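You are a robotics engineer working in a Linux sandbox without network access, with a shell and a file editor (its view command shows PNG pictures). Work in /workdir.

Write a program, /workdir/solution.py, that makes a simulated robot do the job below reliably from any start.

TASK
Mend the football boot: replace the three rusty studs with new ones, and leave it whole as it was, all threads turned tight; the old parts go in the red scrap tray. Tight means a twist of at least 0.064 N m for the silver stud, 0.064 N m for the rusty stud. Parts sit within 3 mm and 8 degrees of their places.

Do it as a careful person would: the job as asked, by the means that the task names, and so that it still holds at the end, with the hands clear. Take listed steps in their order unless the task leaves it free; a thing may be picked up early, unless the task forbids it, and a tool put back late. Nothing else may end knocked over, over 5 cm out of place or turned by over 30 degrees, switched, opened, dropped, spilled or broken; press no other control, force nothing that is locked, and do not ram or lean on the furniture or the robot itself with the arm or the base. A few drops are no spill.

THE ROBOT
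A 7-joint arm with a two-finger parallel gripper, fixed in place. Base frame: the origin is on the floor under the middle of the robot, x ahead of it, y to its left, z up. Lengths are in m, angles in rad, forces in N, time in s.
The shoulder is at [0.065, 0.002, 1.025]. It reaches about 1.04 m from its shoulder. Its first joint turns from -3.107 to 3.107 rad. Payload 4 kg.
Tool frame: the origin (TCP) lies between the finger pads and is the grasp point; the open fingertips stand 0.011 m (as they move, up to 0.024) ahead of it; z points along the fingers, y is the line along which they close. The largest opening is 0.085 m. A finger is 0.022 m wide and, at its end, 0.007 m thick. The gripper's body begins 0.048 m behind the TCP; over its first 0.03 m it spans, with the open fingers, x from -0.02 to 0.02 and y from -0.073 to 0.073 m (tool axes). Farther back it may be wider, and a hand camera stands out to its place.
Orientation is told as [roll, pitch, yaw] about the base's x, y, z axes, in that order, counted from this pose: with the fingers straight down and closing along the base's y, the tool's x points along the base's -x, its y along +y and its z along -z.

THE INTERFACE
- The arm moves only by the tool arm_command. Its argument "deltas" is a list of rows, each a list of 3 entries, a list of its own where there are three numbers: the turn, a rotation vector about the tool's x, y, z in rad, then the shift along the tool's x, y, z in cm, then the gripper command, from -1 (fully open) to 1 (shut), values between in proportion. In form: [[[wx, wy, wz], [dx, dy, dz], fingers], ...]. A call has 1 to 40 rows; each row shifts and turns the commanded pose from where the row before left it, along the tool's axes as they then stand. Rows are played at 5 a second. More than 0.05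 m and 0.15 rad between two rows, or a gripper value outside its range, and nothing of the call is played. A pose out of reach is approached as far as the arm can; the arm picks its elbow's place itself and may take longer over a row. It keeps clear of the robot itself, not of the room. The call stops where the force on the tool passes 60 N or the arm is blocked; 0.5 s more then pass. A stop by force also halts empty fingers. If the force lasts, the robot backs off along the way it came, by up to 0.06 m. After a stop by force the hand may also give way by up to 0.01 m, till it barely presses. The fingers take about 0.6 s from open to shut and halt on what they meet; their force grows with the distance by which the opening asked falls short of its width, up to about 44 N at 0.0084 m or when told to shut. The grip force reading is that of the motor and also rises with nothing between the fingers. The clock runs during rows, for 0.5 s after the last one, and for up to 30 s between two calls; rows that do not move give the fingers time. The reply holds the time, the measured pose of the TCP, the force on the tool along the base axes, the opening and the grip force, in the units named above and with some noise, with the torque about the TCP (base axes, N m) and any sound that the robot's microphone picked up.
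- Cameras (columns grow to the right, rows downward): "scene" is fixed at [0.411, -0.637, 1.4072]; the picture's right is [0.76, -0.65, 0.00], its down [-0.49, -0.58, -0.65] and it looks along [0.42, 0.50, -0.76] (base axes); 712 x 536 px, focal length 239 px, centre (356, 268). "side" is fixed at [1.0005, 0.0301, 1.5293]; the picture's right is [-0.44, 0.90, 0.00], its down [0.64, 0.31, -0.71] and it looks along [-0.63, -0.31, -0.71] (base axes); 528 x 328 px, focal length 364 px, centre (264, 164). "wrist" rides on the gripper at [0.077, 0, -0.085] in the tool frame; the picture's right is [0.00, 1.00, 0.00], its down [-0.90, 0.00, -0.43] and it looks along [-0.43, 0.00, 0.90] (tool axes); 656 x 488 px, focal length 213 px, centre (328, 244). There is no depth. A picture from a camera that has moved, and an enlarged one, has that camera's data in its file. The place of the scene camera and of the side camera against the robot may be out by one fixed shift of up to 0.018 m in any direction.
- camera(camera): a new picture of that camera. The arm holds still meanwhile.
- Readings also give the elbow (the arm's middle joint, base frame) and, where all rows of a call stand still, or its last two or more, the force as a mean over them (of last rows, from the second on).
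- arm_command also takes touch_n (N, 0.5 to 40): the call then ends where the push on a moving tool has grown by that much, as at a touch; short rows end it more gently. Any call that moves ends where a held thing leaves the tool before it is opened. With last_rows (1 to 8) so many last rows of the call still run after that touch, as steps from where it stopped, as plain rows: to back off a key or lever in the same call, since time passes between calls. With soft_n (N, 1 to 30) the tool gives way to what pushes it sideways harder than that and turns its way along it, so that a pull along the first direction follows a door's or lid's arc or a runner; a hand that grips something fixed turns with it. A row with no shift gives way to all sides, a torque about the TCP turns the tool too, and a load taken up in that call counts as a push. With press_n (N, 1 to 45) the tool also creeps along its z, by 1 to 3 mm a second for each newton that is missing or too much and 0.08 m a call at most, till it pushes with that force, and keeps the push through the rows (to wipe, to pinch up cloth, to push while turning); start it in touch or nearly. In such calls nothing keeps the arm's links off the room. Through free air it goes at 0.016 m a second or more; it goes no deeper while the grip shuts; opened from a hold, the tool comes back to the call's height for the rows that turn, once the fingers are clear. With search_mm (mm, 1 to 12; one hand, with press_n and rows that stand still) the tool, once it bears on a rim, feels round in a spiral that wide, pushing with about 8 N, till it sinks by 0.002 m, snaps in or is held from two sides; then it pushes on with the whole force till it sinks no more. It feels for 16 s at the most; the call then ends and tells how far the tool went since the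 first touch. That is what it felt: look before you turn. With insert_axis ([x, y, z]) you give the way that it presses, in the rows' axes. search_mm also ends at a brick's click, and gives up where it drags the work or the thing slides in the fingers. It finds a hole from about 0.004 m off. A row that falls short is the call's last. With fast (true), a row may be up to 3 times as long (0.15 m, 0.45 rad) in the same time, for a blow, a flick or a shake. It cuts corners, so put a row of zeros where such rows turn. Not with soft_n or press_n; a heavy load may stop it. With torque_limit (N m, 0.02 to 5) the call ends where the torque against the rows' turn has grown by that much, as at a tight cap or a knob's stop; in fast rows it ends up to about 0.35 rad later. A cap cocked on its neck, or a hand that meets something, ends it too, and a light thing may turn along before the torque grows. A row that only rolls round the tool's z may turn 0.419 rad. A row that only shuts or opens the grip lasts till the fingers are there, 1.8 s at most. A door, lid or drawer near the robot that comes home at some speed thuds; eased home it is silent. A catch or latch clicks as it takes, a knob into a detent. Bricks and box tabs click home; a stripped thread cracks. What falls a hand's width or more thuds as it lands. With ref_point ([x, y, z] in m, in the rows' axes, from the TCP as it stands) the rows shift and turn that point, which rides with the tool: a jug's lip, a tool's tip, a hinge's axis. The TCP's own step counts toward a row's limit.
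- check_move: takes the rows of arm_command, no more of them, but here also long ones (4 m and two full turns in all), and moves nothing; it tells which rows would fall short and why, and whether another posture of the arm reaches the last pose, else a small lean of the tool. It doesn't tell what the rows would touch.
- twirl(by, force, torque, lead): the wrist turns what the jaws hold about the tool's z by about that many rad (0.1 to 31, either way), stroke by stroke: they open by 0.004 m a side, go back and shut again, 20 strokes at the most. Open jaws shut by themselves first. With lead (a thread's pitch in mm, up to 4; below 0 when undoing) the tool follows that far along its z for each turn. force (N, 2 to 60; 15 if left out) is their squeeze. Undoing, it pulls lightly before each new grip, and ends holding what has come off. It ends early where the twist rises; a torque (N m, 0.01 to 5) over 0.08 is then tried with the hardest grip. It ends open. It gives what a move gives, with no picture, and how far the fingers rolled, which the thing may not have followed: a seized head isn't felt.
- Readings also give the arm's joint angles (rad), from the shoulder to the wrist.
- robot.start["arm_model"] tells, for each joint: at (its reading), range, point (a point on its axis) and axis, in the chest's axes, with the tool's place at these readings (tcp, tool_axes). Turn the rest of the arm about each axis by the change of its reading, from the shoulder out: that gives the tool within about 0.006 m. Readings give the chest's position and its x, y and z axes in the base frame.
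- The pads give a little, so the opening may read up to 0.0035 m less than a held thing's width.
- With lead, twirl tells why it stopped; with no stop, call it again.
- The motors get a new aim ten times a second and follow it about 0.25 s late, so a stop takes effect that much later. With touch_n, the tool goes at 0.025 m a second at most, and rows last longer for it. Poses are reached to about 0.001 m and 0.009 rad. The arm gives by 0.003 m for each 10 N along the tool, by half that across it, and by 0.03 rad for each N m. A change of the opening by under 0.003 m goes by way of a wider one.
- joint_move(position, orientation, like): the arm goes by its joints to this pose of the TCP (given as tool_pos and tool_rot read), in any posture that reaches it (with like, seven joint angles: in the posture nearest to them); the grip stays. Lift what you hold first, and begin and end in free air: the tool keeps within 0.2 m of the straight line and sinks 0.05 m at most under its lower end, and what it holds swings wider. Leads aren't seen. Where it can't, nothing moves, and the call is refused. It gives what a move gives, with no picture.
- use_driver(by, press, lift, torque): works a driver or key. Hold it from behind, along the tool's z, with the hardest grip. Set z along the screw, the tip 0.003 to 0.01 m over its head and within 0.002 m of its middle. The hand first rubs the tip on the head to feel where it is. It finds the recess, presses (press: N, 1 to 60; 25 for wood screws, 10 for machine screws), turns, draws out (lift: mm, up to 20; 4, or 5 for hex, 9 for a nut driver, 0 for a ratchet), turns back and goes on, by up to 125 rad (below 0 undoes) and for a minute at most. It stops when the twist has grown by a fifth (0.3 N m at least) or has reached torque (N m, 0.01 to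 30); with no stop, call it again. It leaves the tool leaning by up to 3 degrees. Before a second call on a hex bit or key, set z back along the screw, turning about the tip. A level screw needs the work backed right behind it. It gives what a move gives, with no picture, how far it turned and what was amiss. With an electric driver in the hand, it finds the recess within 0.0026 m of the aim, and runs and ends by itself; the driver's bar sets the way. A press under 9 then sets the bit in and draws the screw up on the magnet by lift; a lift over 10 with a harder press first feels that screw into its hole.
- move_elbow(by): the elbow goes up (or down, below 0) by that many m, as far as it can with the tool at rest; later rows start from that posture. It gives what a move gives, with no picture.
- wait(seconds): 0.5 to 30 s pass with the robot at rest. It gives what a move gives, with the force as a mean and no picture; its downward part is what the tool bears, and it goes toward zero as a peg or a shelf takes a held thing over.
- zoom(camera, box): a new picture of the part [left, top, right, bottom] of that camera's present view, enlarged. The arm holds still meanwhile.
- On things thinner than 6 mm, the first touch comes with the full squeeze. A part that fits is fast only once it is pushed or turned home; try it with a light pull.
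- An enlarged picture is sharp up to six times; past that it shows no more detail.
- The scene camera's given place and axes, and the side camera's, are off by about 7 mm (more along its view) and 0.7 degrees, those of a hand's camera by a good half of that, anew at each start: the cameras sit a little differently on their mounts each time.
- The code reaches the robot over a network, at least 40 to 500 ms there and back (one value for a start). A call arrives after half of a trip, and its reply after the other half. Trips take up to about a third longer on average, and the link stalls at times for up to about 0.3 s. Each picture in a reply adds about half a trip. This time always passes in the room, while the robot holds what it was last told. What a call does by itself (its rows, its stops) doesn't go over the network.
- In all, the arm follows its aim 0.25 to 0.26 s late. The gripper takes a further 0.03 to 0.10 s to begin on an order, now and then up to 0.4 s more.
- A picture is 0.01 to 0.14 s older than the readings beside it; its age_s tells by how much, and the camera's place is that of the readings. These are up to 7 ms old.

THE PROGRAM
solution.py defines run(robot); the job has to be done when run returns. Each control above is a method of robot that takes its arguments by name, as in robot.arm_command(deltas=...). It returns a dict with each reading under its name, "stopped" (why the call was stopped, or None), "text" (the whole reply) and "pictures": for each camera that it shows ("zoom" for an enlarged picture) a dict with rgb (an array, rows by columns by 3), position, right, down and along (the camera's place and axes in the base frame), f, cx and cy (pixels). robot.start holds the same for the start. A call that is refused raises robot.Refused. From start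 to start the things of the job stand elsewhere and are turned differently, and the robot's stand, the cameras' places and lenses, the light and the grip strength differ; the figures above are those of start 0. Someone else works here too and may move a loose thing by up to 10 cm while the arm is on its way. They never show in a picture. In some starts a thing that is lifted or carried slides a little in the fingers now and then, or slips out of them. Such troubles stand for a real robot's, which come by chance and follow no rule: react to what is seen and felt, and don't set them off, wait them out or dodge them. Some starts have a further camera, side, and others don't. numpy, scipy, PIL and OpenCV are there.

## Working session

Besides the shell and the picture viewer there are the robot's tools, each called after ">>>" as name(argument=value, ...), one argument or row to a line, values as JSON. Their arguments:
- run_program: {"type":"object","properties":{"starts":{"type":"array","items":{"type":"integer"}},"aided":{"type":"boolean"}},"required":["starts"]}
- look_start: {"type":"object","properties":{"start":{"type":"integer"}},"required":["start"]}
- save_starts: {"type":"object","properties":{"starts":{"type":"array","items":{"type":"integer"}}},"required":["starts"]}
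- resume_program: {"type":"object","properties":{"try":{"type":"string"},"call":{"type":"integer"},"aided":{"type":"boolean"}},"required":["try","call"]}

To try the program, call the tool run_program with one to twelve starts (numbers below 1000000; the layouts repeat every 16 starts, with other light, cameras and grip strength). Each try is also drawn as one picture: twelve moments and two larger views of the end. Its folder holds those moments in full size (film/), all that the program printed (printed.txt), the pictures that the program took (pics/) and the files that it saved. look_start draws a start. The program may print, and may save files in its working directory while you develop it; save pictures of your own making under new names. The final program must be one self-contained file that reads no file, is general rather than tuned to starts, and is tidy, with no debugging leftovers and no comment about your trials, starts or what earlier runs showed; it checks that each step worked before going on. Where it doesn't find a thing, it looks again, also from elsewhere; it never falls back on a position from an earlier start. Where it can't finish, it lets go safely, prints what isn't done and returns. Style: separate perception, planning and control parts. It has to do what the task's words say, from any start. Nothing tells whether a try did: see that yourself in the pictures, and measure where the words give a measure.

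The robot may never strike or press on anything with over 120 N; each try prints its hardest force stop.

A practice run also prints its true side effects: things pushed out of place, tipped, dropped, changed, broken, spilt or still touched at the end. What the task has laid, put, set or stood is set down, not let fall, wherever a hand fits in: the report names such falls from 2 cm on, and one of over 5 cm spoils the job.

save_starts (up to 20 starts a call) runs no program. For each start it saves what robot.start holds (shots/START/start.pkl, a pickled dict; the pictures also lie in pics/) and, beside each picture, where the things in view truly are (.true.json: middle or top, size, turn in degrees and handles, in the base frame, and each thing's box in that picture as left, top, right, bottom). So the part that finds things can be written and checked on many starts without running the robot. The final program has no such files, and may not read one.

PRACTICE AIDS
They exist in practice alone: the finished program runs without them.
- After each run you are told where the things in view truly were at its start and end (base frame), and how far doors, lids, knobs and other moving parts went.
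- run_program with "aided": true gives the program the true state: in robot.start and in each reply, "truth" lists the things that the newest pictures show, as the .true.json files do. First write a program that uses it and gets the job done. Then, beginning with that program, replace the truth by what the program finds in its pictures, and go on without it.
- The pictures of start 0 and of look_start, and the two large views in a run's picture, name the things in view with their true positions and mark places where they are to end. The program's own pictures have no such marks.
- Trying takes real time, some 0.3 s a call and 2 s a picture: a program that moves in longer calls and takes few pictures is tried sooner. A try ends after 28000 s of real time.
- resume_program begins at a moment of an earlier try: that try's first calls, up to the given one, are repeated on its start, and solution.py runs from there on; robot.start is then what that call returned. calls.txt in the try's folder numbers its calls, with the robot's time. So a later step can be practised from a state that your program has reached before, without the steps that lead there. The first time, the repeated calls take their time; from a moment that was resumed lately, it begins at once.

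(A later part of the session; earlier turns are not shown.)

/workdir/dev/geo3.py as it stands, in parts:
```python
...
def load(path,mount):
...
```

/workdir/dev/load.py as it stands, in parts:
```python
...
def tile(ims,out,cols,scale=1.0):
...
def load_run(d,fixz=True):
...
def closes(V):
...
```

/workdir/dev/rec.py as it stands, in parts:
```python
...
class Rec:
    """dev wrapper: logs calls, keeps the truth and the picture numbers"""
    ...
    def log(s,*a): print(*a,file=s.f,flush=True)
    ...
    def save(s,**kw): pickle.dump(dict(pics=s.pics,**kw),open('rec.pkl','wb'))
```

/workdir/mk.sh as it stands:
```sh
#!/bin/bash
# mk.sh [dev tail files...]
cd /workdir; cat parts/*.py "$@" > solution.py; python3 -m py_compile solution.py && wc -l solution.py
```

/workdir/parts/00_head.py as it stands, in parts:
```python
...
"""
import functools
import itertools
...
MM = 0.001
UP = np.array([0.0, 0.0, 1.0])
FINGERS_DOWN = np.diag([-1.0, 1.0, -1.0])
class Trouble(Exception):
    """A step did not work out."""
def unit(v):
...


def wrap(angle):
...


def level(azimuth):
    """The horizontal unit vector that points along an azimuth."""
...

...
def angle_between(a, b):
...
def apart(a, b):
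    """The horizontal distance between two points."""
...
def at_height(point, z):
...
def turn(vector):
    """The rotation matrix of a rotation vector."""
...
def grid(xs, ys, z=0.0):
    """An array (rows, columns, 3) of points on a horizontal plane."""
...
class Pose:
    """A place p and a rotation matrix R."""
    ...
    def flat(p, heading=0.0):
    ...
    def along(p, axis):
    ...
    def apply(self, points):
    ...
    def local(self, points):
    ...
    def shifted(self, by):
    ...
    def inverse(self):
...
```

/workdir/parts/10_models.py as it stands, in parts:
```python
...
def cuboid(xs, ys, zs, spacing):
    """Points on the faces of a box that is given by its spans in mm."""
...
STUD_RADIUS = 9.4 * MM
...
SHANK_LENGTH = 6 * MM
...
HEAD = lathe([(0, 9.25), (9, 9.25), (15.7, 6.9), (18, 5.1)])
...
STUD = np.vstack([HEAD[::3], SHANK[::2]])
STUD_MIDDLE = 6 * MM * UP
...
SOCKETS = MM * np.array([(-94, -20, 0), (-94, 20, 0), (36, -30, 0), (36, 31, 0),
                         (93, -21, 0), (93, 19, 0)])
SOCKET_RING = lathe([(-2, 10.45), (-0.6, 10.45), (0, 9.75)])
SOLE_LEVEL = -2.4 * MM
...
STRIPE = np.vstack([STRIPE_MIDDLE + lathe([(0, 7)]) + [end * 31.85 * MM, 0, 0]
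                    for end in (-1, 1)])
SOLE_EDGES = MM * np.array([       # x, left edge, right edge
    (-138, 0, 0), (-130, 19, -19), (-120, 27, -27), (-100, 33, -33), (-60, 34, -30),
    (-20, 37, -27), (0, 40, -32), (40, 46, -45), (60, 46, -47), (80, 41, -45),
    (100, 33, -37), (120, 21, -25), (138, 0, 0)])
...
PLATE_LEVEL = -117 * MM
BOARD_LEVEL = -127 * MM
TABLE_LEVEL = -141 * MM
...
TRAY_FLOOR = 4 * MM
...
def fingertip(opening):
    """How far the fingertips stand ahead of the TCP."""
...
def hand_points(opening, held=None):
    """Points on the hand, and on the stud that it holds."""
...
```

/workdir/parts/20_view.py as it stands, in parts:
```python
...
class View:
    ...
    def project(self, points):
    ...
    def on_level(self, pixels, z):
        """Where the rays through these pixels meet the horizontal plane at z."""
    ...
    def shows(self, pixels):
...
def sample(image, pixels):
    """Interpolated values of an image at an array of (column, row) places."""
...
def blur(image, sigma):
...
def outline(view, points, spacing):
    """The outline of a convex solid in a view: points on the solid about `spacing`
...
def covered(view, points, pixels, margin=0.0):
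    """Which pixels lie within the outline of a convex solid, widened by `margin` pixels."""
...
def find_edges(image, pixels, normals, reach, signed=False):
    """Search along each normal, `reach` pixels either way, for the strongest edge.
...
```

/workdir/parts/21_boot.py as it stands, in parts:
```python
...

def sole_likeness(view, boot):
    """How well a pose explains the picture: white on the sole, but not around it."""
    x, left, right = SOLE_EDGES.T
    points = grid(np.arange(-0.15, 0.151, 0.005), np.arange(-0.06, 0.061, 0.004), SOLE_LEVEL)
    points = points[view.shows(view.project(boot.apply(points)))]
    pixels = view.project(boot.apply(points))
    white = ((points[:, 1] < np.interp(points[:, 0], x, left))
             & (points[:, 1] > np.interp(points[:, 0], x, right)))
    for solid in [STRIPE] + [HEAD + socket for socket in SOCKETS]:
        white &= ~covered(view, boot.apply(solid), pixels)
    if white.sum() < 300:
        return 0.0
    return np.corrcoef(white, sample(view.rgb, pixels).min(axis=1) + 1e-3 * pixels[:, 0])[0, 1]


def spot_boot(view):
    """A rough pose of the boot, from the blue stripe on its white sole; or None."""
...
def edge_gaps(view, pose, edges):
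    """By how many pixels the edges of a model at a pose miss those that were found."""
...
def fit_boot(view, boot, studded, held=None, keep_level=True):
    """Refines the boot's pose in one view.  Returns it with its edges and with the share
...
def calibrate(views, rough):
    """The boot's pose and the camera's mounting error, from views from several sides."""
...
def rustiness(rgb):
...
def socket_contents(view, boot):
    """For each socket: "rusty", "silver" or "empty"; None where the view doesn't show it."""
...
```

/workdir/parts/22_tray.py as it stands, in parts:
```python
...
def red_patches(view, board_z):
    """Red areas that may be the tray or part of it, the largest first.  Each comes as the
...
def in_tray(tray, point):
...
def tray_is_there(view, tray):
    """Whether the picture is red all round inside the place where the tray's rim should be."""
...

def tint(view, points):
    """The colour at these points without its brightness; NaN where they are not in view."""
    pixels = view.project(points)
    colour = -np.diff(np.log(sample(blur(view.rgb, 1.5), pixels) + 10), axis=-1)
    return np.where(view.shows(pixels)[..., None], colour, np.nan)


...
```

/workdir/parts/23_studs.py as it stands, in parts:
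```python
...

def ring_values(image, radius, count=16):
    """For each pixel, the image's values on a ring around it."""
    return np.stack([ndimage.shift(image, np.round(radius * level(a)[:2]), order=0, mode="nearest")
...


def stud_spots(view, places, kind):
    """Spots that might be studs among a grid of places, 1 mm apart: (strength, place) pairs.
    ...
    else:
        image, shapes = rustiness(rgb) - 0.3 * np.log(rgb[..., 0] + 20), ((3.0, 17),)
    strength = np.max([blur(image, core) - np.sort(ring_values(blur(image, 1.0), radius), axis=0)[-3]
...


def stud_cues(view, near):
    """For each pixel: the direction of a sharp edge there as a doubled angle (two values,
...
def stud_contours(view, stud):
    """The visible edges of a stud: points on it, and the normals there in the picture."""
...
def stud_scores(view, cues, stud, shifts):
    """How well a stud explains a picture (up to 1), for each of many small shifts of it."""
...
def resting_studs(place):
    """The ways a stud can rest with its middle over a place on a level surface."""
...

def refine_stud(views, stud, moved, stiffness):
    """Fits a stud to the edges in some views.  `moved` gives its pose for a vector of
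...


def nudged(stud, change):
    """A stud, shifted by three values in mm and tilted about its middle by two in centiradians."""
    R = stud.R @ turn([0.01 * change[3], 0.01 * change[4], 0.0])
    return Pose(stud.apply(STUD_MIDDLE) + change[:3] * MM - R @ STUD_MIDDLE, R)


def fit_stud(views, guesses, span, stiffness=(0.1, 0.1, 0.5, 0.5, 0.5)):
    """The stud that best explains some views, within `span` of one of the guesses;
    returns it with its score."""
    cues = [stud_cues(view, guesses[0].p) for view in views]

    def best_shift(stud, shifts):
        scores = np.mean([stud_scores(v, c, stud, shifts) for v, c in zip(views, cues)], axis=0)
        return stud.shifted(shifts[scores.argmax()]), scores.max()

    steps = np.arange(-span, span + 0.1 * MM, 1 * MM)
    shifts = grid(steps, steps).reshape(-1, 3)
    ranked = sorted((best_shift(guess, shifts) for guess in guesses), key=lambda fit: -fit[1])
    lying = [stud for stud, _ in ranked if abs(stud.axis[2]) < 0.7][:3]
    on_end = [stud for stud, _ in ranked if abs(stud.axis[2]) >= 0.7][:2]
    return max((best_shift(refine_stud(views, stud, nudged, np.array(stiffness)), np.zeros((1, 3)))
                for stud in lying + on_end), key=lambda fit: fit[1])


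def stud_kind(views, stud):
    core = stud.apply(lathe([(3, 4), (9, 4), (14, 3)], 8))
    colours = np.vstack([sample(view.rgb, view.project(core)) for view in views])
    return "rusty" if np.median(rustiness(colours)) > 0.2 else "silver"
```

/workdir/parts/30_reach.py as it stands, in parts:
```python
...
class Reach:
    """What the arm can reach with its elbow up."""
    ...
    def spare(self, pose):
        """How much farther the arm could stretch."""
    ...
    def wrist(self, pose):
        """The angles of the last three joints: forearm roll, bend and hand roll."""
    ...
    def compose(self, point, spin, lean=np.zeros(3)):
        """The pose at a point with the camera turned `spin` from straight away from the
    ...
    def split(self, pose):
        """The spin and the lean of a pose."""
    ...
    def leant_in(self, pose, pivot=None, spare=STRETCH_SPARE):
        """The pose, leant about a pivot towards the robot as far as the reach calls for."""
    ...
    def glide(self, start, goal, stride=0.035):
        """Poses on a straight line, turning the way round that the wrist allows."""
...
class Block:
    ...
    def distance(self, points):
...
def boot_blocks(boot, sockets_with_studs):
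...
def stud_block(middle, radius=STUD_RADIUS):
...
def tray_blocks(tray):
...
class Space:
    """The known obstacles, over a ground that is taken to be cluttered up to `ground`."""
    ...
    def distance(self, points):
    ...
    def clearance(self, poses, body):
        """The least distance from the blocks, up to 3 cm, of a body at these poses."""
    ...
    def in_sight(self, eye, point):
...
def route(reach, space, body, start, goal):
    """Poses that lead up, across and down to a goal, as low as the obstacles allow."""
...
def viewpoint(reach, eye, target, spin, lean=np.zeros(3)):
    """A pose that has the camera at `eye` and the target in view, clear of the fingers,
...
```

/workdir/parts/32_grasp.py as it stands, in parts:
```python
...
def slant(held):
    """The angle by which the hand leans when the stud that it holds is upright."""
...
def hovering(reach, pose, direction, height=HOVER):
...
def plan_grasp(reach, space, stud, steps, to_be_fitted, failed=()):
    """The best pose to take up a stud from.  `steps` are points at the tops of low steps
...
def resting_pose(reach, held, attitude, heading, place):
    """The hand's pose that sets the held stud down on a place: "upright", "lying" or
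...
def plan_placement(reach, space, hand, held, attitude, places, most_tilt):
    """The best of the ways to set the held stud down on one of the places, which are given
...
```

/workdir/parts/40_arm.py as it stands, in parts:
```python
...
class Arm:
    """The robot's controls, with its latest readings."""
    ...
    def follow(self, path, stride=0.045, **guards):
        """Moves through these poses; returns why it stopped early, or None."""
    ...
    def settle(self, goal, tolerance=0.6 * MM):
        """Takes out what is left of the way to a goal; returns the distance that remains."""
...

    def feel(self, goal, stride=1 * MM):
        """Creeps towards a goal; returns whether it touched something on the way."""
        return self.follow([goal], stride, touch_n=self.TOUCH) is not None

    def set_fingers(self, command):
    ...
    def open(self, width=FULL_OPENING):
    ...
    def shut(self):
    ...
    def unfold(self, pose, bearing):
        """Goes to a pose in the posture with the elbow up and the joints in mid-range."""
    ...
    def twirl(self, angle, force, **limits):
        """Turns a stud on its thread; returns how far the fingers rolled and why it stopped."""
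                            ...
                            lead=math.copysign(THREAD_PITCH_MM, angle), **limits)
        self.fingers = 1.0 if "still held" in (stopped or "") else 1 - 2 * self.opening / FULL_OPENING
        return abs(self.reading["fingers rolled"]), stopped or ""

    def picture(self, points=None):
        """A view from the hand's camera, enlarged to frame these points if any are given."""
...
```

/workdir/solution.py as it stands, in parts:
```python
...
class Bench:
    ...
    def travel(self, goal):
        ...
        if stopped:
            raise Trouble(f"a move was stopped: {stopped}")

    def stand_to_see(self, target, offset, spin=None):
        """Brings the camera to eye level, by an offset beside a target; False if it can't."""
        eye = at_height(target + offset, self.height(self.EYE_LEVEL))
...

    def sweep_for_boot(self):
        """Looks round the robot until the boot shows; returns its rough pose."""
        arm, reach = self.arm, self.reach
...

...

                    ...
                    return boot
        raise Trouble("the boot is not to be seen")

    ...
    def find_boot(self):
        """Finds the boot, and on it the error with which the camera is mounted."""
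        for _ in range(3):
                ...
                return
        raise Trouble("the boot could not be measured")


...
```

View /workdir/v/a.png

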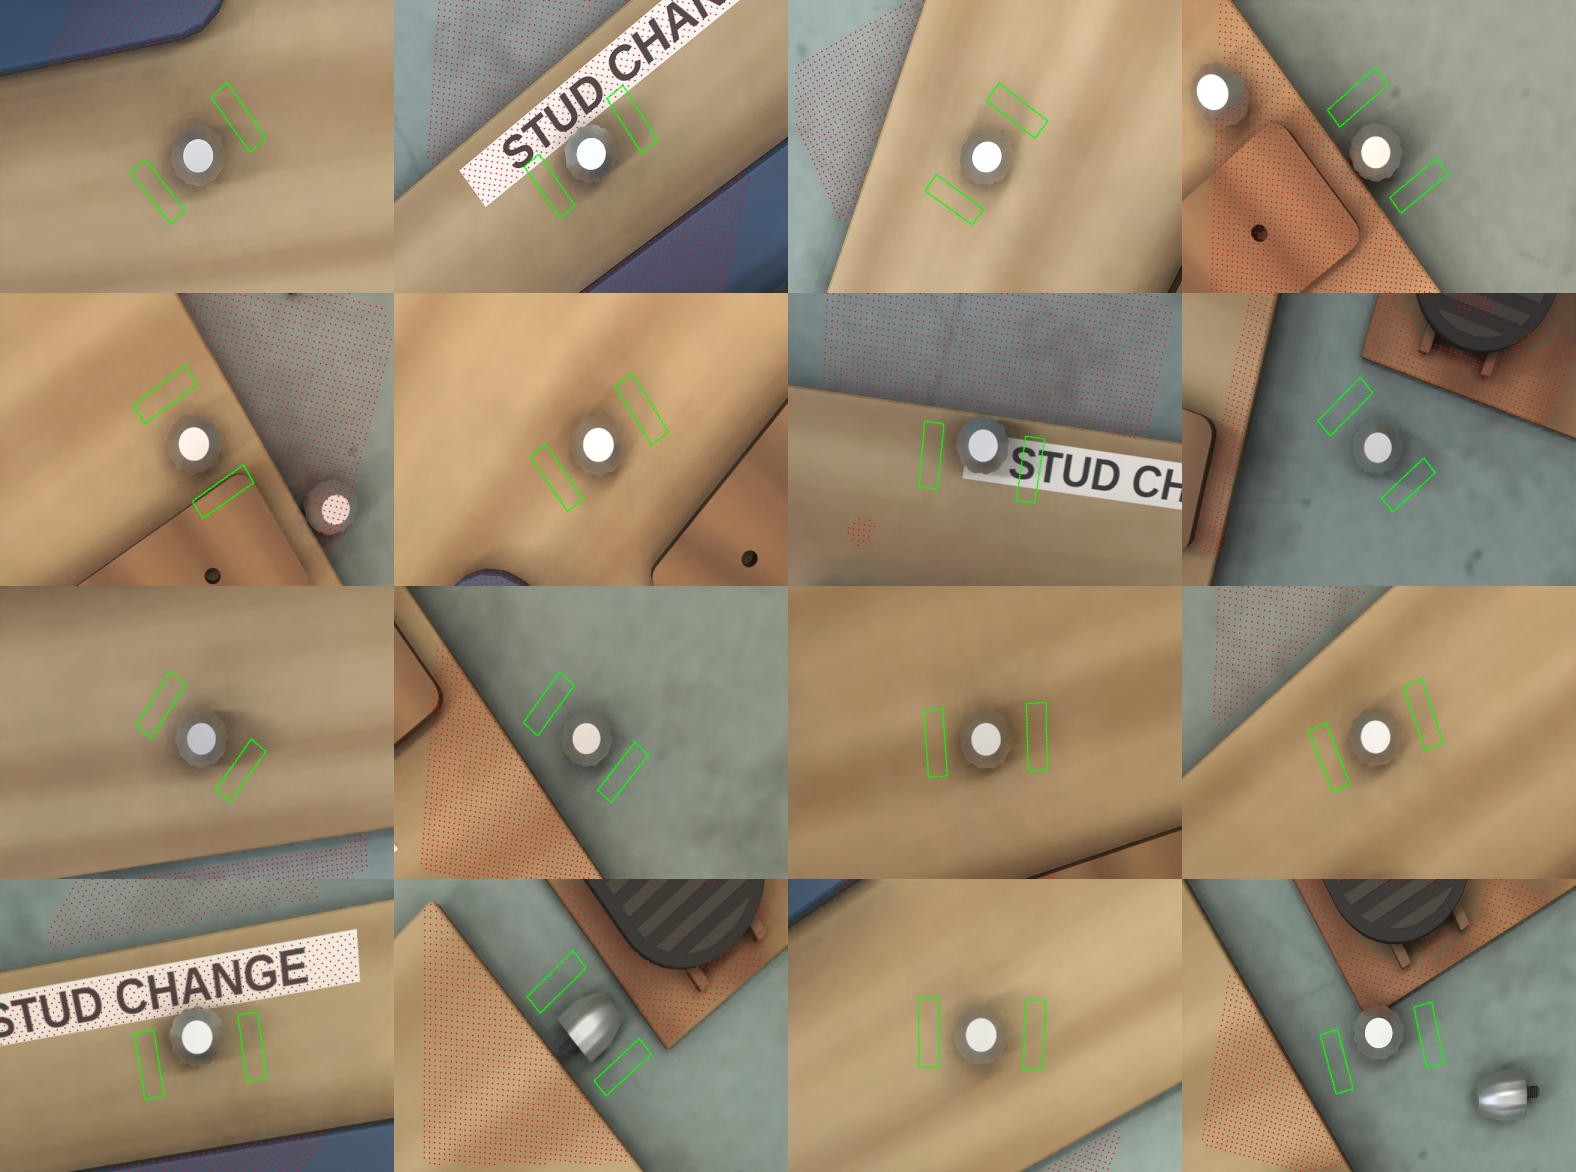

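```bash
cd /workdir; python3 - <<'E'
s=open('parts/22_tray.py').read()
a=s.index('def tint(')
s=s[:a]+'''def ground_marks(view, points):
    """For a grid of points 1 mm apart: the colour there without its brightness, whether
    there is a sharp edge, and whether the point is in view."""
    pixels = view.project(points)
    image = np.log(sample(blur(view.rgb, 0.4 * MM * view.scale(points.mean(axis=(0, 1)))), pixels) + 10)
    sharp = np.abs(blur(image, 0.7) - blur(image, 2.0)).max(axis=2) > 0.045
    return -np.diff(blur(image, 1.0), axis=2), sharp, view.shows(pixels)


def steps_around(view, stud, ground_z):
    """Points around a stud where the ground has an edge or another colour than just beside
    it, and so may be a step higher."""
    ticks = np.arange(-60, 61) * MM
    around = grid(ticks, ticks)
    points = at_height(stud.apply(STUD_MIDDLE), ground_z) + around
    tint, sharp, seen = ground_marks(view, points)
    seen &= ~covered(view, stud.apply(STUD), view.project(points), 3 * MM * view.scale(stud.p))
    beside = seen & (np.linalg.norm(around, axis=2) < 16 * MM)
    if not beside.any():
        return np.empty((0, 3))
    other = np.linalg.norm(tint - np.median(tint[beside], axis=0), axis=2) > 0.14
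    labels, _ = ndimage.label(seen & (other | sharp), np.ones((3, 3)))
    return points[(labels > 0) & (np.bincount(labels.ravel())[labels] > 30)]


def open_places(views, boot):
    """Places on the board that the boot stands on with nothing else within 3.5 cm."""
    around = grid(np.arange(-400, 401) * MM, np.arange(-250, 251) * MM, BOARD_LEVEL)
    points = boot.apply(around)
    marks = [ground_marks(view, points) for view in views]
    from_plate = (np.abs(around[..., :2]) - [0.14, 0.06]).max(axis=2)
    beside = (from_plate > 0.01) & (from_plate < 0.04)
    wood = np.median(np.vstack([tint[seen & beside] for tint, _, seen in marks]), axis=0)
    plain = np.zeros(points.shape[:2], bool)
    for tint, sharp, seen in marks:
        alike = seen & ~sharp & (np.linalg.norm(tint - wood, axis=2) < 0.14)
        plain |= ndimage.distance_transform_edt(np.pad(alike, 1))[1:-1, 1:-1] > 35
    return points[::20, ::20][plain[::20, ::20]]


'''
open('parts/22_tray.py','w').write(s)

s=open('parts/23_studs.py').read()
a=s.index('def nudged'); b=s.index('def stud_kind')
s=s[:a]+'''def best_fit(views, guesses, shifts, stiffness):
    """The stud that best explains some views, of the guesses moved by each of the shifts;
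    returns it, refined, with its score."""
    cues = [stud_cues(view, guesses[0].p) for view in views]

    def best_shift(stud, shifts):
        scores = np.mean([stud_scores(v, c, stud, shifts) for v, c in zip(views, cues)], axis=0)
        return stud.shifted(shifts[scores.argmax()]), scores.max()

    ranked = sorted((best_shift(guess, shifts.reshape(-1, 3)) for guess in guesses),
                    key=lambda fit: -fit[1])
    lying = [stud for stud, _ in ranked if abs(stud.axis[2]) < 0.7][:3]
    on_end = [stud for stud, _ in ranked if abs(stud.axis[2]) >= 0.7][:2]
    return max((best_shift(refine_stud(views, stud, np.array(stiffness)), np.zeros((1, 3)))
                for stud in lying + on_end), key=lambda fit: fit[1])


def square(span):
    """Horizontal shifts of up to `span` mm, 1 mm apart."""
    return grid(*[np.arange(-span, span + 1) * MM] * 2)


def fit_loose(views, place, levels):
    """The stud that rests near a place, on a surface at one of these heights, and its score."""
    guesses = [stud for z in levels for stud in resting_studs(at_height(place, z))]
    stud, score = best_fit(views, guesses, square(13), (0.1, 0.1, 0.1, 0.4, 0.4))
    for axis in (UP, -UP, unit(stud.axis * [1, 1, 0] + [1e-9, 0, 0])):
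        if angle_between(stud.axis, axis) < 0.1:
            stud = Pose.along(stud.apply(STUD_MIDDLE) - 6 * MM * axis, axis)
    return stud, score


def fit_again(view, stud):
    """A stud where it was seen before, or moved a little on its surface, and its score."""
    found, score = best_fit([view], [stud], square(4), (0.1, 0.1, 0.1, 5, 5))
    middle = stud.apply(STUD_MIDDLE)
    return stud.shifted(view.on_level(view.project(found.apply(STUD_MIDDLE)), middle[2]) - middle), score


def in_jaws(held):
    """A stud's pose in the tool frame, squared up as the pads force it to be."""
    axis, y = unit(held.axis * [1, 0, 1]), np.array([0.0, 1.0, 0.0])
    return Pose(held.p * [1, 0, 1], np.column_stack([np.cross(y, axis), y, axis]))


def fit_held(view, held):
    """The pose in the tool frame of the stud between the fingers, and its score."""
    guesses = [view.tool @ nudged(held, np.array([0, 0, 0, 0, pitch])) for pitch in range(-60, 61, 10)]
    shifts = square(8)[..., [0, 2, 1]] @ view.tool.R.T
    stud, score = best_fit([view], guesses, shifts, (0.1, 0.3, 0.2, 2, 0.15))
    return in_jaws(view.tool.inverse() @ stud), score


def fit_in_socket(view, socket):
    """A stud that stands in a socket or on it, and its score."""
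    shifts = np.arange(-1, 7.1, 0.5)[:, None] * MM * UP
    return best_fit([view], [Pose.flat(socket)], shifts, (1, 1, 0.05, 1, 1))


def strays_on_sole(view, boot, studded):
    """Places on the white sole where something lies that doesn't belong there."""
    around = grid(np.arange(-138, 139) * MM, np.arange(-50, 51) * MM, SOLE_LEVEL)
    pixels = view.project(boot.apply(around))
    plain = on_sole(around) & view.shows(pixels)
    for solid in ([STRIPE] + [SOCKET_RING + socket for socket in SOCKETS]
                  + [HEAD + SOCKETS[k] for k in studded]):
        plain &= ~covered(view, boot.apply(solid), pixels, 1.5 * MM * view.scale(boot.p))
    shade = sample(view.rgb, pixels).min(axis=2)
    marked = blur((plain & (shade < 0.68 * np.median(shade[plain]))).astype(np.float32), 5.0)
    peaks = (marked == ndimage.maximum_filter(marked, 21)) & (marked > 0.3)
    return list(boot.apply(around[peaks]))


'''+s[b:]
a=s.index('def refine_stud'); b=s.index('def best_fit')
s=s[:a]+'''def nudged(stud, change):
    """A stud, shifted along its own axes by three values in mm and tilted about its middle
    by two more in hundredths of a radian."""
    R = stud.R @ turn([0.01 * change[3], 0.01 * change[4], 0.0])
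    return Pose(stud.apply(STUD_MIDDLE + change[:3] * MM) - R @ STUD_MIDDLE, R)


def refine_stud(views, stud, stiffness):
    """Fits a stud to the edges in some views.  Each value by which it can be nudged is held
    back by its `stiffness`."""
    change = np.zeros(5)
    images = [blur(view.rgb, 0.9) / (blur(view.rgb, 8.0) + 20) for view in views]
    for reach in (1.6 * MM, 1.0 * MM, 0.6 * MM):
        pose, found = nudged(stud, change), []
        for view, image in zip(views, images):
            points, normals = stud_contours(view, pose)
            if len(points):
                scale = view.scale(pose.p)
                pixels, strength = find_edges(image, view.project(points), normals, max(reach * scale, 2))
                weight = strength / (strength + 0.06) / (0.25 * MM * scale)
                found.append((view, (pose.local(points), pixels, normals), weight))
        change = least_squares(
            lambda x: np.concatenate([w * edge_gaps(v, nudged(stud, x), e) for v, e, w in found]
                                     + [x * stiffness]), change, loss="soft_l1", f_scale=0.5).x
    return nudged(stud, change)


'''+s[b:]
s=s.replace('''        image, shapes = rustiness(rgb) - 0.3 * np.log(rgb[..., 0] + 20), ((3.0, 17),)''','''        unlike = np.log((rgb + 20) / (RUST + 20))
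        image = -0.4 * np.abs(unlike.mean(axis=2)) - np.linalg.norm(np.diff(unlike, axis=2), axis=2)
        image, shapes = image.astype(np.float32), ((3.0, 17),)''')
s=s.replace('''def ring_values''','''RUST = np.array([100.0, 40.0, 15.0])


def ring_values''')
open('parts/23_studs.py','w').write(s)

s=open('parts/21_boot.py').read()
s=s.replace('''def sole_likeness(view, boot):''','''def on_sole(points):
    """Which points, given in the boot's frame, lie within the sole's outline."""
    x, left, right = SOLE_EDGES.T
    return ((points[..., 1] < np.interp(points[..., 0], x, left))
            & (points[..., 1] > np.interp(points[..., 0], x, right)))


def sole_likeness(view, boot):''').replace('''    x, left, right = SOLE_EDGES.T
    points = grid(''','''    points = grid(''').replace('''    white = ((points[:, 1] < np.interp(points[:, 0], x, left))
             & (points[:, 1] > np.interp(points[:, 0], x, right)))
''','''    white = on_sole(points)
''')
open('parts/21_boot.py','w').write(s)

s=open('parts/40_arm.py').read()
s=s.replace('''    def feel(self, goal, stride=1 * MM):
        """Creeps towards a goal; returns whether it touched something on the way."""
        return self.follow([goal], stride, touch_n=self.TOUCH) is not None
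''','''    def feel(self, path, stride):
        """Creeps along a path; returns whether it touched something on the way."""
        return self.follow(path, stride, touch_n=self.TOUCH) is not None
''')
open('parts/40_arm.py','w').write(s)
E
cat > parts/50_job.py <<'E'
# ======================================================================================
# The job
# ======================================================================================

@dataclass(frozen=True, eq=False)
class Loose:
    """A stud that has been found lying about, with the low steps that may be around it."""
    pose: Pose
    kind: str
    steps: np.ndarray

    @property
    def middle(self):
        return self.pose.apply(STUD_MIDDLE)


class Bench:
    """What is known of the work bench, and the looks that keep it up to date."""
    EYE_LEVEL = 0.175          # the camera's height over the sockets when it looks round
    SURE = 0.43                # the score from which a fit is taken to be a stud

    def __init__(self, arm, reach):
        self.arm = arm
        self.reach = reach
        self.boot = None
        self.tray = None
        self.sockets = ["unseen"] * len(SOCKETS)
        self.loose = []
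        self.open_places = []
        self.held = None

    def height(self, over_sockets):
        return self.boot.p[2] + over_sockets

    def socket(self, k):
        return self.boot.apply(SOCKETS[k])

    def studded(self, but=None):
        return [k for k, content in enumerate(self.sockets) if content != "empty" and k != but]

    def space(self, but=None):
        """The obstacles, leaving out the stud in one socket or one loose stud."""
        blocks = boot_blocks(self.boot, self.studded(but))
        blocks += [stud_block(stud.middle, 11 * MM) for stud in self.loose if stud is not but]
        if self.tray is not None:
            blocks += tray_blocks(self.tray)
        return Space(blocks, self.height(BOARD_LEVEL) + 30 * MM)

    def travel(self, goal):
        body = hand_points(self.arm.opening, self.held)
        stopped = self.arm.follow(route(self.reach, self.space(), body, self.arm.pose, goal))
        if stopped:
            raise Trouble(f"a move was stopped: {stopped}")

    def eye(self, point):
        return at_height(point, self.height(self.EYE_LEVEL))

    def stand_to_see(self, target, offset=np.zeros(3), spin=None, lean=np.zeros(3)):
        """Brings the camera to eye level, by an offset beside a target; False if it can't."""
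        spin = self.reach.split(self.arm.pose)[0] if spin is None else spin
        pose = viewpoint(self.reach, self.eye(target + offset), target, spin, lean)
        if pose is not None:
            self.travel(pose)
        return pose is not None

    # ---- the boot

    def sweep_for_boot(self):
        """Looks round the robot until the boot shows; returns its rough pose."""
        arm, reach = self.arm, self.reach
        bearing = np.clip(reach.bearing(arm.pose.p), -0.6, 0.6)
        z = max(arm.pose.p[2], reach.shoulder[2] + 0.08)

        def station(bearing, radius, lean):
            point = at_height(reach.shoulder + radius * level(bearing), z)
            return reach.compose(point, 0.0, -lean * level(bearing + math.pi / 2))

        arm.unfold(station(bearing, 0.5, 0.25), bearing)
        for radius, lean, span in ((0.5, 0.25, 1.0), (0.55, 0.45, 1.5), (0.42, 0.1, 2.5)):
            stops = [bearing, *np.arange(-span, span + 0.1, 0.5)]
            while stops:
                goal = stops.pop(np.argmin(np.abs(np.subtract(stops, bearing))))
                way = np.linspace(bearing, goal, 2 + int(abs(goal - bearing) / 0.07))
                arm.follow(reach.glide(arm.pose, station(bearing, radius, lean))
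                           + [station(b, radius, lean) for b in way])
                bearing = goal
                boot = spot_boot(arm.picture())
                if boot is not None:
                    return boot
        raise Trouble("the boot is not to be seen")

    def boot_picture(self):
        return self.arm.picture(self.boot.apply(grid([-0.17, 0.17], [-0.08, 0.08])))

    def find_boot(self):
        """Finds the boot, and on it the error with which the camera is mounted."""
        self.boot = self.sweep_for_boot()
        self.stand_to_see(self.boot.p, spin=0.0)
        self.boot = spot_boot(self.arm.picture()) or self.boot
        out = level(self.reach.bearing(self.boot.p))
        left = np.cross(UP, out)
        views = []
        for spin, offset, lean in ((0.0, -0.09 * out, -0.5 * left),
                                   (-1.2, -0.05 * left - 0.03 * out, 0.4 * out - 0.1 * left),
                                   (-2.0, -0.05 * out, 0.0 * out),
                                   (0.0, 0.04 * out, 0.0 * out),
                                   (1.2, 0.05 * left - 0.03 * out, -0.4 * out - 0.1 * left),
                                   (2.0, -0.05 * out, 0.0 * out)):
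            if self.stand_to_see(self.boot.p, offset, spin, lean):
                views.append(self.boot_picture())
        fit = calibrate(views, self.boot) if len(views) >= 4 else None
        if fit is None:
            self.boot = None
            raise Trouble("the boot could not be measured")
        self.boot, self.arm.mount = fit
        self.sockets = [max(("rusty", "silver", "empty"), key=votes.count) for votes
                        in zip(*(socket_contents(view, self.boot) for view in views))]

    def look_at_boot(self):
        """Brings the boot's pose up to date from above; returns the view."""
        for offset in [np.zeros(3)] + [0.1 * level(a) for a in range(0, 6, 2)]:
            if self.stand_to_see(self.boot.p, offset):
                rough = spot_boot(self.arm.picture())
                if rough is not None:
                    self.boot = Pose(at_height(rough.p, self.boot.p[2]), rough.R)
                    view = self.boot_picture()
                    if self.confirm_boot(view):
                        return view
        raise Trouble("the boot is not where it was")

    def confirm_boot(self, view):
        """Whether a view shows the boot about where it is thought to be; refines its pose."""
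        boot, _, share = fit_boot(view, self.boot, self.studded(), self.held)
        if share > 0.6:
            self.boot = boot
        return share > 0.6

    # ---- the tray

    def look_at_tray(self):
        """Finds the tray and measures it from above; returns the view."""
        board = self.height(BOARD_LEVEL)
        stations = [self.boot.apply(np.array([x, y, BOARD_LEVEL]))
                    for x, y in ((-0.25, 0), (0, 0.15), (0, -0.15), (0.3, 0), (-0.4, -0.15))]
        for station in ([] if self.tray is None else [self.tray.p]) + stations:
            if not self.stand_to_see(station, -0.03 * level(self.reach.bearing(station))):
                continue
            for tray, _ in red_patches(self.arm.picture(), board)[:2]:
                for _ in range(2):
                    if not self.stand_to_see(tray.p):
                        break
                    view = self.arm.picture(tray.apply(grid([-0.11, 0.11], [-0.1, 0.1])))
                    for tray, whole in red_patches(view, board)[:1]:
                        if whole:
                            self.tray = tray
                            return view
        raise Trouble("the scrap tray is not to be seen")

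    def scrap_in_tray(self, view):
        """The places of the rusty studs that a view from above shows in the tray."""
        places = self.tray.apply(square(85) + 14 * MM * UP)
        return [place for strength, place in stud_spots(view, places, "rusty")
                if strength > 0.15 and in_tray(self.tray, place)]

    # ---- loose studs

    def inspect(self, place, levels):
        """Looks at a place from up to three sides; returns the stud that is there, or None."""
        space, views, offsets = self.space(), [], []
        point = at_height(place, self.height(max(levels)) + 0.012)
        options = [np.zeros(3)] + [r * level(a * math.pi / 4) for r in (0.06, 0.13) for a in range(8)]
        options = [o * (self.eye(point) - point)[2] / 0.28 for o in options]
        options = [o for o in options if space.in_sight(self.eye(point + o), point)]
        while options and len(views) < 3:
            spread = [min((np.linalg.norm(o - used) for used in offsets), default=0) for o in options]
            offset = options.pop(int(np.argmax(spread)))
            if self.stand_to_see(point, offset):
                offsets.append(offset)
                views.append(self.arm.picture(point + square(35)[::70, ::70]))
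        if len(views) < 2:
            return None
        stud, score = fit_loose(views, place, [self.height(z) for z in levels])
        if score < self.SURE:
            return None
        ground = stud.apply(STUD)[:, 2].min()
        on_table = ground < self.height(BOARD_LEVEL) - 7 * MM
        steps = steps_around(views[0], stud, ground)
        steps[:, 2] = self.height(BOARD_LEVEL if on_table else PLATE_LEVEL)
        return Loose(stud, stud_kind(views, stud), steps)

    def note(self, stud):
        if stud is not None:
            self.loose = [s for s in self.loose if apart(s.middle, stud.middle) > 15 * MM] + [stud]

    def at_large(self, kind):
        """The loose studs of a kind that still have to be taken somewhere."""
        return [stud for stud in self.loose if stud.kind == kind
                and not (kind == "rusty" and self.tray is not None and in_tray(self.tray, stud.middle))]

    def survey(self, stations, kind, wanted):
        """Looks the bench over from some stations until so many loose studs are known."""
        views, spots = [], []
        for station in stations:
            middle = at_height(station, self.height(BOARD_LEVEL + 0.018))
            places = middle + grid(np.arange(-175, 176) * MM, np.arange(-130, 131) * MM) @ self.boot.R.T
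            if self.stand_to_see(middle, spin=0.0):
                views.append(self.arm.picture(places[::130, ::175]))
                sole = self.boot.apply(cuboid((-138, 138), (-45, 45), (0, 15), 300))
                spots += [(strength, place) for strength, place in stud_spots(views[-1], places, kind)
                          if not (covered(views[-1], sole, views[-1].project(place))
                                  and on_sole(0.9 * self.boot.local(views[-1].on_level(
                                      views[-1].project(place), self.height(8 * MM)))))]
        tried = []
        for _, place in sorted(spots, key=lambda spot: -spot[0]):
            if len(self.at_large(kind)) >= wanted or len(tried) >= 14:
                break
            known = tried + [stud.middle for stud in self.loose]
            if (all(apart(place, other) > 18 * MM for other in known)
                    and apart(place, self.reach.shoulder) < 0.88):
                tried.append(place)
                self.note(self.inspect(place, (TABLE_LEVEL, BOARD_LEVEL, PLATE_LEVEL)))
        return views

    def search(self, kind, wanted, near=None):
        """Looks for loose studs, first near a place if one is given, then ever more widely."""
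        def stations(xs, ys):
            rows = [[self.boot.apply(np.array([x, y, 0.0])) for x in xs] for y in ys]
            return [station for k, row in enumerate(rows) for station in row[::(-1) ** k]]

        if near is not None:
            for place in strays_on_sole(self.look_at_boot(), self.boot, self.studded()):
                self.note(self.inspect(place, (SOLE_LEVEL,)))
            if len(self.at_large(kind)) < wanted:
                side = self.boot.R[:, 1] * math.copysign(0.06, self.boot.local(near)[1])
                self.survey([near + side], kind, wanted)
        if len(self.at_large(kind)) < wanted:
            views = self.survey(stations((-0.25, 0.05, 0.35), (-0.125, 0.105)), kind, wanted)
            self.open_places = open_places(views, self.boot)
        if len(self.at_large(kind)) < wanted:
            self.survey(stations((-0.4, -0.1, 0.2, 0.48), (-0.23, -0.01, 0.21)), kind, wanted)


class Job:
    """The steps of the repair, and which of them comes next."""
    TIGHTENING_TORQUE = 0.13
    ATTEMPTS = 5

    def __init__(self, robot):
        self.arm = Arm(robot)
        self.reach = Reach(robot.start)
        self.bench = Bench(self.arm, self.reach)
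        self.held_kind = None
        self.last_held_at = None
        self.removed = 0
        self.scrapped = 0
        self.failed_grasps = []
        self.failures = collections.Counter()

    # ---- handling

    def approach(self, goal, stride=4 * MM):
        """Feels its way to a nearby pose; returns whether something was touched."""
        return self.arm.feel(self.reach.glide(self.arm.pose, goal, 0.012), stride)

    def back_off(self, direction=None):
        pose = self.arm.pose
        goal = hovering(self.reach, pose, -pose.axis if direction is None else direction)
        self.arm.follow(self.reach.glide(pose, goal, 0.008))

    def take(self, kind, held):
        """Lifts the stud that the fingers have shut on."""
        self.bench.held, self.held_kind = in_jaws(held), kind
        self.last_held_at = self.arm.pose.p
        self.back_off(unit(UP - self.arm.pose.axis))
        self.check_hold()

    def check_hold(self):
        if not self.arm.holding:
            raise Trouble("the stud has slipped out of the fingers")

    def measure_hold(self):
        """Looks how the stud sits between the fingers now."""
        bench = self.bench
        self.check_hold()
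        view = self.arm.picture(self.arm.pose.apply(bench.held.apply(2 * STUD)))
        held, score = fit_held(view, bench.held)
        if score > 0.3:
            bench.held = held

    def let_go(self):
        self.arm.open(APPROACH_OPENING)
        self.bench.held = None
        self.back_off()

    def pick_up(self, stud):
        arm, bench = self.arm, self.bench
        if apart(stud.middle, bench.boot.p) < 0.25:
            bench.look_at_boot()
        failed = [pose for pose in self.failed_grasps if apart(pose.p, stud.middle) < 0.03]
        grasp = plan_grasp(self.reach, bench.space(but=stud), stud.pose, stud.steps,
                           stud.kind == "silver", failed)
        arm.open(APPROACH_OPENING)
        bench.travel(hovering(self.reach, grasp, -grasp.axis))
        bench.loose.remove(stud)
        self.last_held_at = stud.middle
        pose, score = fit_again(arm.picture(stud.middle + square(25)[::50, ::50]), stud.pose)
        if score < 0.3:
            raise Trouble("a stud is no longer where it was seen")
        grasp = grasp.shifted(pose.p - stud.pose.p)
        arm.settle(hovering(self.reach, grasp, -grasp.axis))
        if self.approach(grasp) and np.linalg.norm(arm.pose.p - grasp.p) > 2 * MM:
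            self.failed_grasps.append(grasp)
            raise Trouble("the hand touched something on its way to a stud")
        arm.shut()
        if not arm.holding:
            self.failed_grasps.append(grasp)
            raise Trouble("the fingers missed the stud")
        self.take(stud.kind, arm.pose.inverse() @ pose)
        self.measure_hold()

    def hover_to_place(self, attitude, places, most_tilt):
        """Carries the stud over the best of some places; returns it and the hand's heading."""
        bench = self.bench
        plan = plan_placement(self.reach, bench.space(), self.arm.pose, bench.held, attitude,
                              places, most_tilt)
        if plan is not None:
            pose = resting_pose(self.reach, bench.held, attitude, plan[1], plan[0])
            bench.travel(hovering(self.reach, pose, UP))
            self.measure_hold()
        return plan

    def lower(self, attitude, heading, place):
        """Lowers the held stud till it touches; returns how far over the place that was."""
        pose = resting_pose(self.reach, self.bench.held, attitude, heading, place)
        close = hovering(self.reach, pose, UP, 4 * MM)
        if not self.approach(close):
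            self.arm.settle(close)
            self.check_hold()
            if not self.approach(pose.shifted(-5 * MM * UP), 1 * MM):
                self.check_hold()
                raise Trouble("there was nothing to set the stud on")
        self.check_hold()
        return self.arm.pose.p[2] - pose.p[2]

    # ---- the old studs

    def hover_over_socket(self, k):
        """Brings the open hand over the stud in a socket; returns that stud's pose."""
        arm, bench = self.arm, self.bench
        arm.open(APPROACH_OPENING)
        for again in (False, True):
            if again:
                bench.look_at_boot()
            bench.travel(hovering(self.reach, self.turning_pose(k, 0.0), UP))
            if bench.confirm_boot(bench.boot_picture()):
                return fit_in_socket(arm.picture(bench.socket(k) + 2 * STUD), bench.socket(k))
        raise Trouble("the boot is not where it was")

    def turning_pose(self, k, rise):
        """The hand's pose for turning the stud that stands so much over its seat in a socket."""
        base = self.bench.socket(k) + rise * UP
        pose = self.reach.compose(base + (fingertip(2 * STUD_RADIUS) + 2.5 * MM) * UP, 0.0)
        return self.reach.leant_in(pose, base)

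    def close_in(self, k, rise):
        pose = self.turning_pose(k, rise)
        self.arm.settle(hovering(self.reach, pose, UP))
        if self.approach(pose) and self.arm.pose.p[2] > pose.p[2] + 2 * MM:
            raise Trouble("the hand touched something on its way to a socket")
        self.arm.settle(pose)

    def unscrew(self, k):
        arm, bench = self.arm, self.bench
        bench.look_at_boot()
        for _ in range(5):
            stud, score = self.hover_over_socket(k)
            rise = np.clip(stud.p[2] - bench.height(0), 0.0, SHANK_LENGTH)
            if score < 0.3 and socket_contents(bench.look_at_boot(), bench.boot)[k] == "empty":
                bench.sockets[k], self.last_held_at = "empty", bench.socket(k)
                self.removed += 1
                raise Trouble("an old stud has fallen from its socket")
            self.close_in(k, rise)
            if "still held" in arm.twirl(-24.0, 30)[1]:
                bench.sockets[k] = "empty"
                self.removed += 1
                arm.shut()
                return self.take("rusty", Pose(np.array([0, 0, fingertip(arm.opening) + 2.5 * MM]),
                                               FINGERS_DOWN))
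            self.back_off(UP)
        raise Trouble("an old stud does not come off")

    def scrap(self):
        """Sets the rusty stud in the hand down in the tray, away from the others."""
        arm, bench = self.arm, self.bench
        others = bench.scrap_in_tray(bench.look_at_tray())
        places = list(bench.tray.apply(grid(np.arange(-36, 37, 12) * MM, [0, -0.018, 0.018], TRAY_FLOOR))
                      .reshape(-1, 3))
        places.sort(key=lambda place: apart(place, bench.tray.p) / 4
                    - min([apart(place, other) for other in others] + [0.034]))
        plan = self.hover_to_place("as held", places, 0.4)
        if plan is None:
            raise Trouble("the tray is out of reach")
        if not tray_is_there(arm.picture(), bench.tray):
            raise Trouble("the tray is no longer where it was seen")
        if self.lower("as held", plan[1], plan[0]) > 12 * MM:
            raise Trouble("something is in the way in the tray")
        self.let_go()
        self.last_held_at = plan[0]
        self.count_scrap()

    def count_scrap(self):
        self.scrapped = len(self.bench.scrap_in_tray(self.bench.look_at_tray()))

    def retrieve(self):
        """Takes up a rusty stud that has gone astray."""
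        bench = self.bench
        self.count_scrap()
        if self.scrapped < self.removed:
            if not bench.at_large("rusty"):
                bench.search("rusty", 1, self.last_held_at)
            if not bench.at_large("rusty"):
                raise Trouble("a rusty stud is not to be found")
            self.pick_up(bench.at_large("rusty")[0])

    # ---- the new studs

    def fetch(self):
        """Takes up a new stud: the ones that stand first, to make room around the others."""
        bench = self.bench
        wanted = bench.sockets.count("empty")
        if len(bench.at_large("silver")) < wanted:
            bench.search("silver", wanted, self.last_held_at)
        studs = sorted(bench.at_large("silver"), key=lambda stud: -stud.pose.axis[2])
        if not studs:
            raise Trouble("no new stud is to be found")
        self.pick_up(studs[self.failures["fetch", wanted] // 2 % len(studs)])

    def bring_new(self):
        """Sets the new stud in the hand into a socket, or down where it can be taken better."""
        bench = self.bench
        if slant(bench.held) < SOCKET_LEAN + 0.06:
            bench.look_at_boot()
            empty = [k for k, content in enumerate(bench.sockets) if content == "empty"]
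            for k in sorted(empty, key=lambda k: -apart(bench.socket(k), self.reach.shoulder)):
                plan = self.hover_to_place("upright", [bench.socket(k)], 0.06)
                if plan is not None:
                    return self.insert(k, plan[1])
        self.regrasp()

    def regrasp(self):
        """Stands the held stud on the open board or, failing that, lays it down there."""
        bench = self.bench
        space = bench.space()
        places = sorted((place for place in bench.open_places
                         if space.distance(place + 0.01 * UP) > 0.04),
                        key=lambda place: apart(place, self.arm.pose.p))[:120]
        for attitude in ["upright"] * (slant(bench.held) < STANDING_LEAN + 0.1) + ["lying"]:
            plan = self.hover_to_place(attitude, places, 0.02)
            if plan is not None:
                place, heading = plan
                if self.lower(attitude, heading, place) > 5 * MM:
                    bench.open_places = [p for p in bench.open_places if apart(p, place) > 0.05]
                    raise Trouble("something is in the way on the board")
                self.let_go()
                self.last_held_at = place
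                return bench.note(bench.inspect(place, (BOARD_LEVEL,)))
        raise Trouble("there is no room to set a stud down")

    def insert(self, k, heading):
        arm, bench = self.arm, self.bench
        if not bench.confirm_boot(bench.boot_picture()):
            raise Trouble("the boot is not where it was")
        if self.lower("upright", heading, bench.socket(k)) > 3 * MM:
            raise Trouble("something is in the way over a socket")
        self.measure_hold()
        if apart((arm.pose @ bench.held).apply(-SHANK_LENGTH * UP), bench.socket(k)) > 1.6 * MM:
            raise Trouble("the stud has missed its socket")
        bench.sockets[k] = "started"
        self.last_held_at = bench.socket(k)
        self.let_go()

    def tighten(self, k):
        """Screws home the new stud that stands in a socket."""
        arm, bench = self.arm, self.bench
        tight = False
        for _ in range(6):
            stud, score = self.hover_over_socket(k)
            rise = stud.p[2] - bench.height(0)
            if score < 0.3 or apart(stud.p, bench.socket(k)) > 2 * MM:
                bench.sockets[k] = "empty"
                raise Trouble("the new stud does not stand in its socket")
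            if tight and rise < 1.2 * MM:
                bench.sockets[k] = "silver"
                return
            self.close_in(k, np.clip(rise, 0.0, SHANK_LENGTH))
            tight = "torque asked for" in arm.twirl(24.0, 15, torque=self.TIGHTENING_TORQUE)[1]
            self.back_off(UP)
        raise Trouble("a new stud does not go home")

    # ---- the whole

    def take_stock(self):
        self.bench.look_at_tray()
        self.bench.search("silver", self.bench.sockets.count("rusty"))

    def steps_due(self):
        """The steps that are still to do, the most pressing first: (name, action) pairs."""
        bench = self.bench
        if bench.boot is None:
            yield ("find the boot",), bench.find_boot
            return
        if bench.held is not None:
            if self.held_kind == "rusty":
                yield ("scrap", self.removed), self.scrap
            else:
                yield ("set in", bench.sockets.count("empty")), self.bring_new
            return
        if bench.tray is None:
            yield ("take stock",), self.take_stock
        if self.scrapped < self.removed:
            yield ("retrieve", self.scrapped), self.retrieve
        for content, action in (("started", self.tighten), ("rusty", self.unscrew)):
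            for k in range(len(SOCKETS)):
                if bench.sockets[k] == content:
                    yield (action.__name__, k), functools.partial(action, k)
        if "empty" in bench.sockets:
            yield ("fetch", bench.sockets.count("empty")), self.fetch

    def recover(self):
        """Frees the hand after a step has gone wrong, and notes if the stud has left it."""
        arm, bench = self.arm, self.bench
        if bench.held is not None and not arm.holding:
            bench.held, self.last_held_at = None, arm.pose.p
        if bench.held is None:
            arm.open(max(arm.opening, APPROACH_OPENING))
        if bench.boot is not None and arm.pose.p[2] < bench.height(0.06):
            self.back_off(unit(UP - arm.pose.axis))

    def run(self):
        for _ in range(100):
            due = [(name, action) for name, action in self.steps_due()
                   if self.failures[name] < self.ATTEMPTS]
            if not due:
                break
            name, action = due[0]
            try:
                action()
            except Trouble as trouble:
                self.failures[name] += 1
                print(f"{name[0]}: {trouble}")
                self.recover()
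        self.bench.look_at_boot()
        print(self.bench.sockets, self.removed, self.scrapped)


def run(robot):
    Job(robot).run()
E
sed -i 's/^import functools/import collections\nimport functools/' parts/00_head.py
cat > dev/j1.py <<'E'
def _wrap(cls,name,r,show=None):
    fn=getattr(cls,name) if cls else globals()[name]
    def w(*a,**k):
        old=r.tag
        if cls: r.tag=name; r.log('>>',name,[np.round(x,3).tolist() if isinstance(x,(np.ndarray,float,int)) else x if isinstance(x,str) else '' for x in a[1:]])
        t=time.process_time()
        try: o=fn(*a,**k)
        except Trouble as e: r.log('!!',name,e); raise
        finally: r.tag=old
        if show: r.log('  =',name,show(o,*a),'%.1fs'%(time.process_time()-t))
        return o
    setattr(cls,name,w) if cls else globals().__setitem__(name,w)
def _mm(v): return np.round(np.array(v)*1000,1).tolist()
def instrument(r):
    def near(p):
        T=[t for t in getattr(r,'now',[]) if 'stud' in t['name']]
        if not T: return ''
        t=min(T,key=lambda t:np.linalg.norm(np.array(t['centre'])-p)); return f"true {t['name'][0]} d={_mm(p-t['centre'])} tilt {t['tilt']}"
    def st(s): return f"{_mm(s.apply(STUD_MIDDLE))} tilt {math.degrees(angle_between(s.axis,UP)):.1f} {near(s.apply(STUD_MIDDLE))}"
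    for n in 'find_boot look_at_boot look_at_tray inspect survey search'.split(): _wrap(Bench,n,r)
    _wrap(Bench,'scrap_in_tray',r,lambda o,b,v:[_mm(b.tray.local(p)[:2]) for p in o])
    for n in 'measure_hold pick_up hover_over_socket unscrew scrap retrieve fetch bring_new regrasp insert tighten recover let_go'.split(): _wrap(Job,n,r)
    _wrap(Job,'lower',r,lambda o,*a:_mm(o))
    _wrap(None,'calibrate',r,lambda o,v,*a:o and (len(v),_mm(o[0].p),round(math.degrees(o[0].heading),1),_mm(o[1])))
    _wrap(None,'fit_loose',r,lambda o,v,*a:f"{len(v)} views {o[1]:.2f} {st(o[0])}")
    _wrap(None,'fit_again',r,lambda o,v,s:f"{o[1]:.2f} moved {_mm(o[0].p-s.p)} {st(o[0])}")
    _wrap(None,'fit_held',r,lambda o,v,h:f"{o[1]:.2f} p {_mm(o[0].p)} was {_mm(h.p)} slant {slant(o[0]):.3f} was {slant(h):.3f} {st(v.tool@o[0])}")
    _wrap(None,'fit_in_socket',r,lambda o,v,s:f"{o[1]:.2f} d {_mm(o[0].p-s)} {st(o[0])}")
    _wrap(None,'fit_boot',r,lambda o,v,b,*a:f"{o[2]:.2f} n {len(o[1][0])} moved {_mm(o[0].p-b.p)} {math.degrees(wrap(o[0].heading-b.heading)):.2f} at {_mm(o[0].p)}")
    _wrap(None,'plan_grasp',r,lambda o,R,sp,s,*a:f"lean {angle_between(o.axis,-UP):.2f} held {_mm((o.inverse()@s).p)} q {np.round(R.wrist(o),2)} clear {sp.clearance([o],hand_points(.03))*1000:.0f} spare {R.spare(o)*1000:.0f}")
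    _wrap(None,'plan_placement',r,lambda o,*a:o and (a[4],_mm(o[0]),round(o[1],2)))
_run=run
def run(robot):
    r=Rec(robot); instrument(r)
    try: _run(r)
    except Exception: traceback.print_exc(); r.log(traceback.format_exc())
    r.save(boot=(np.zeros(3),0),mount=np.zeros(6))
E
./mk.sh dev/rec.py dev/j1.py
cat > dev/t9.py <<'E'
exec(open('dev/load.py').read())
ims=[]
for d in sorted(glob.glob('runs/013*')):
    boot,V=load_run(d[5:]); S=[v for v in V if v.tag=='survey']
    t=time.time(); places=open_places(S,boot); print(len(places),time.time()-t)
    P=boot.apply(grid(np.arange(-400,401)*MM,np.arange(-250,251)*MM,BOARD_LEVEL)); im=np.zeros((501,801,3),np.uint8)
    for v in S:
        px=v.project(P); ok=v.shows(px); im[ok]=sample(v.rgb,px)[ok][:,::-1]
    for p in boot.local(places): cv2.circle(im,(int(p[0]*1000+400),int(p[1]*1000+250)),3,(0,255,0),-1)
    for c,g in closes(V):
        stud,sc=fit_loose(g[:3],c,[.74,.754]); 
        for p in boot.local(steps_around(g[0],stud,stud.apply(STUD)[:,2].min())):
            if p[0]<.4: im[int(p[1]*1000+250),int(p[0]*1000+400)]=(0,0,255)
    ims.append(im[:,250:])
tile(ims[:8],'v/a.png',4,0.8)
E
python3 dev/t9.py
```

```text
1802 solution.py
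75 1.4333875179290771
84 0.8987026214599609
82 0.9828047752380371
76 0.9117374420166016
88 1.0975146293640137
92 0.9385542869567871
84 1.0167646408081055
148 1.1574785709381104
77 1.0707056522369385
76 1.0328562259674072
```

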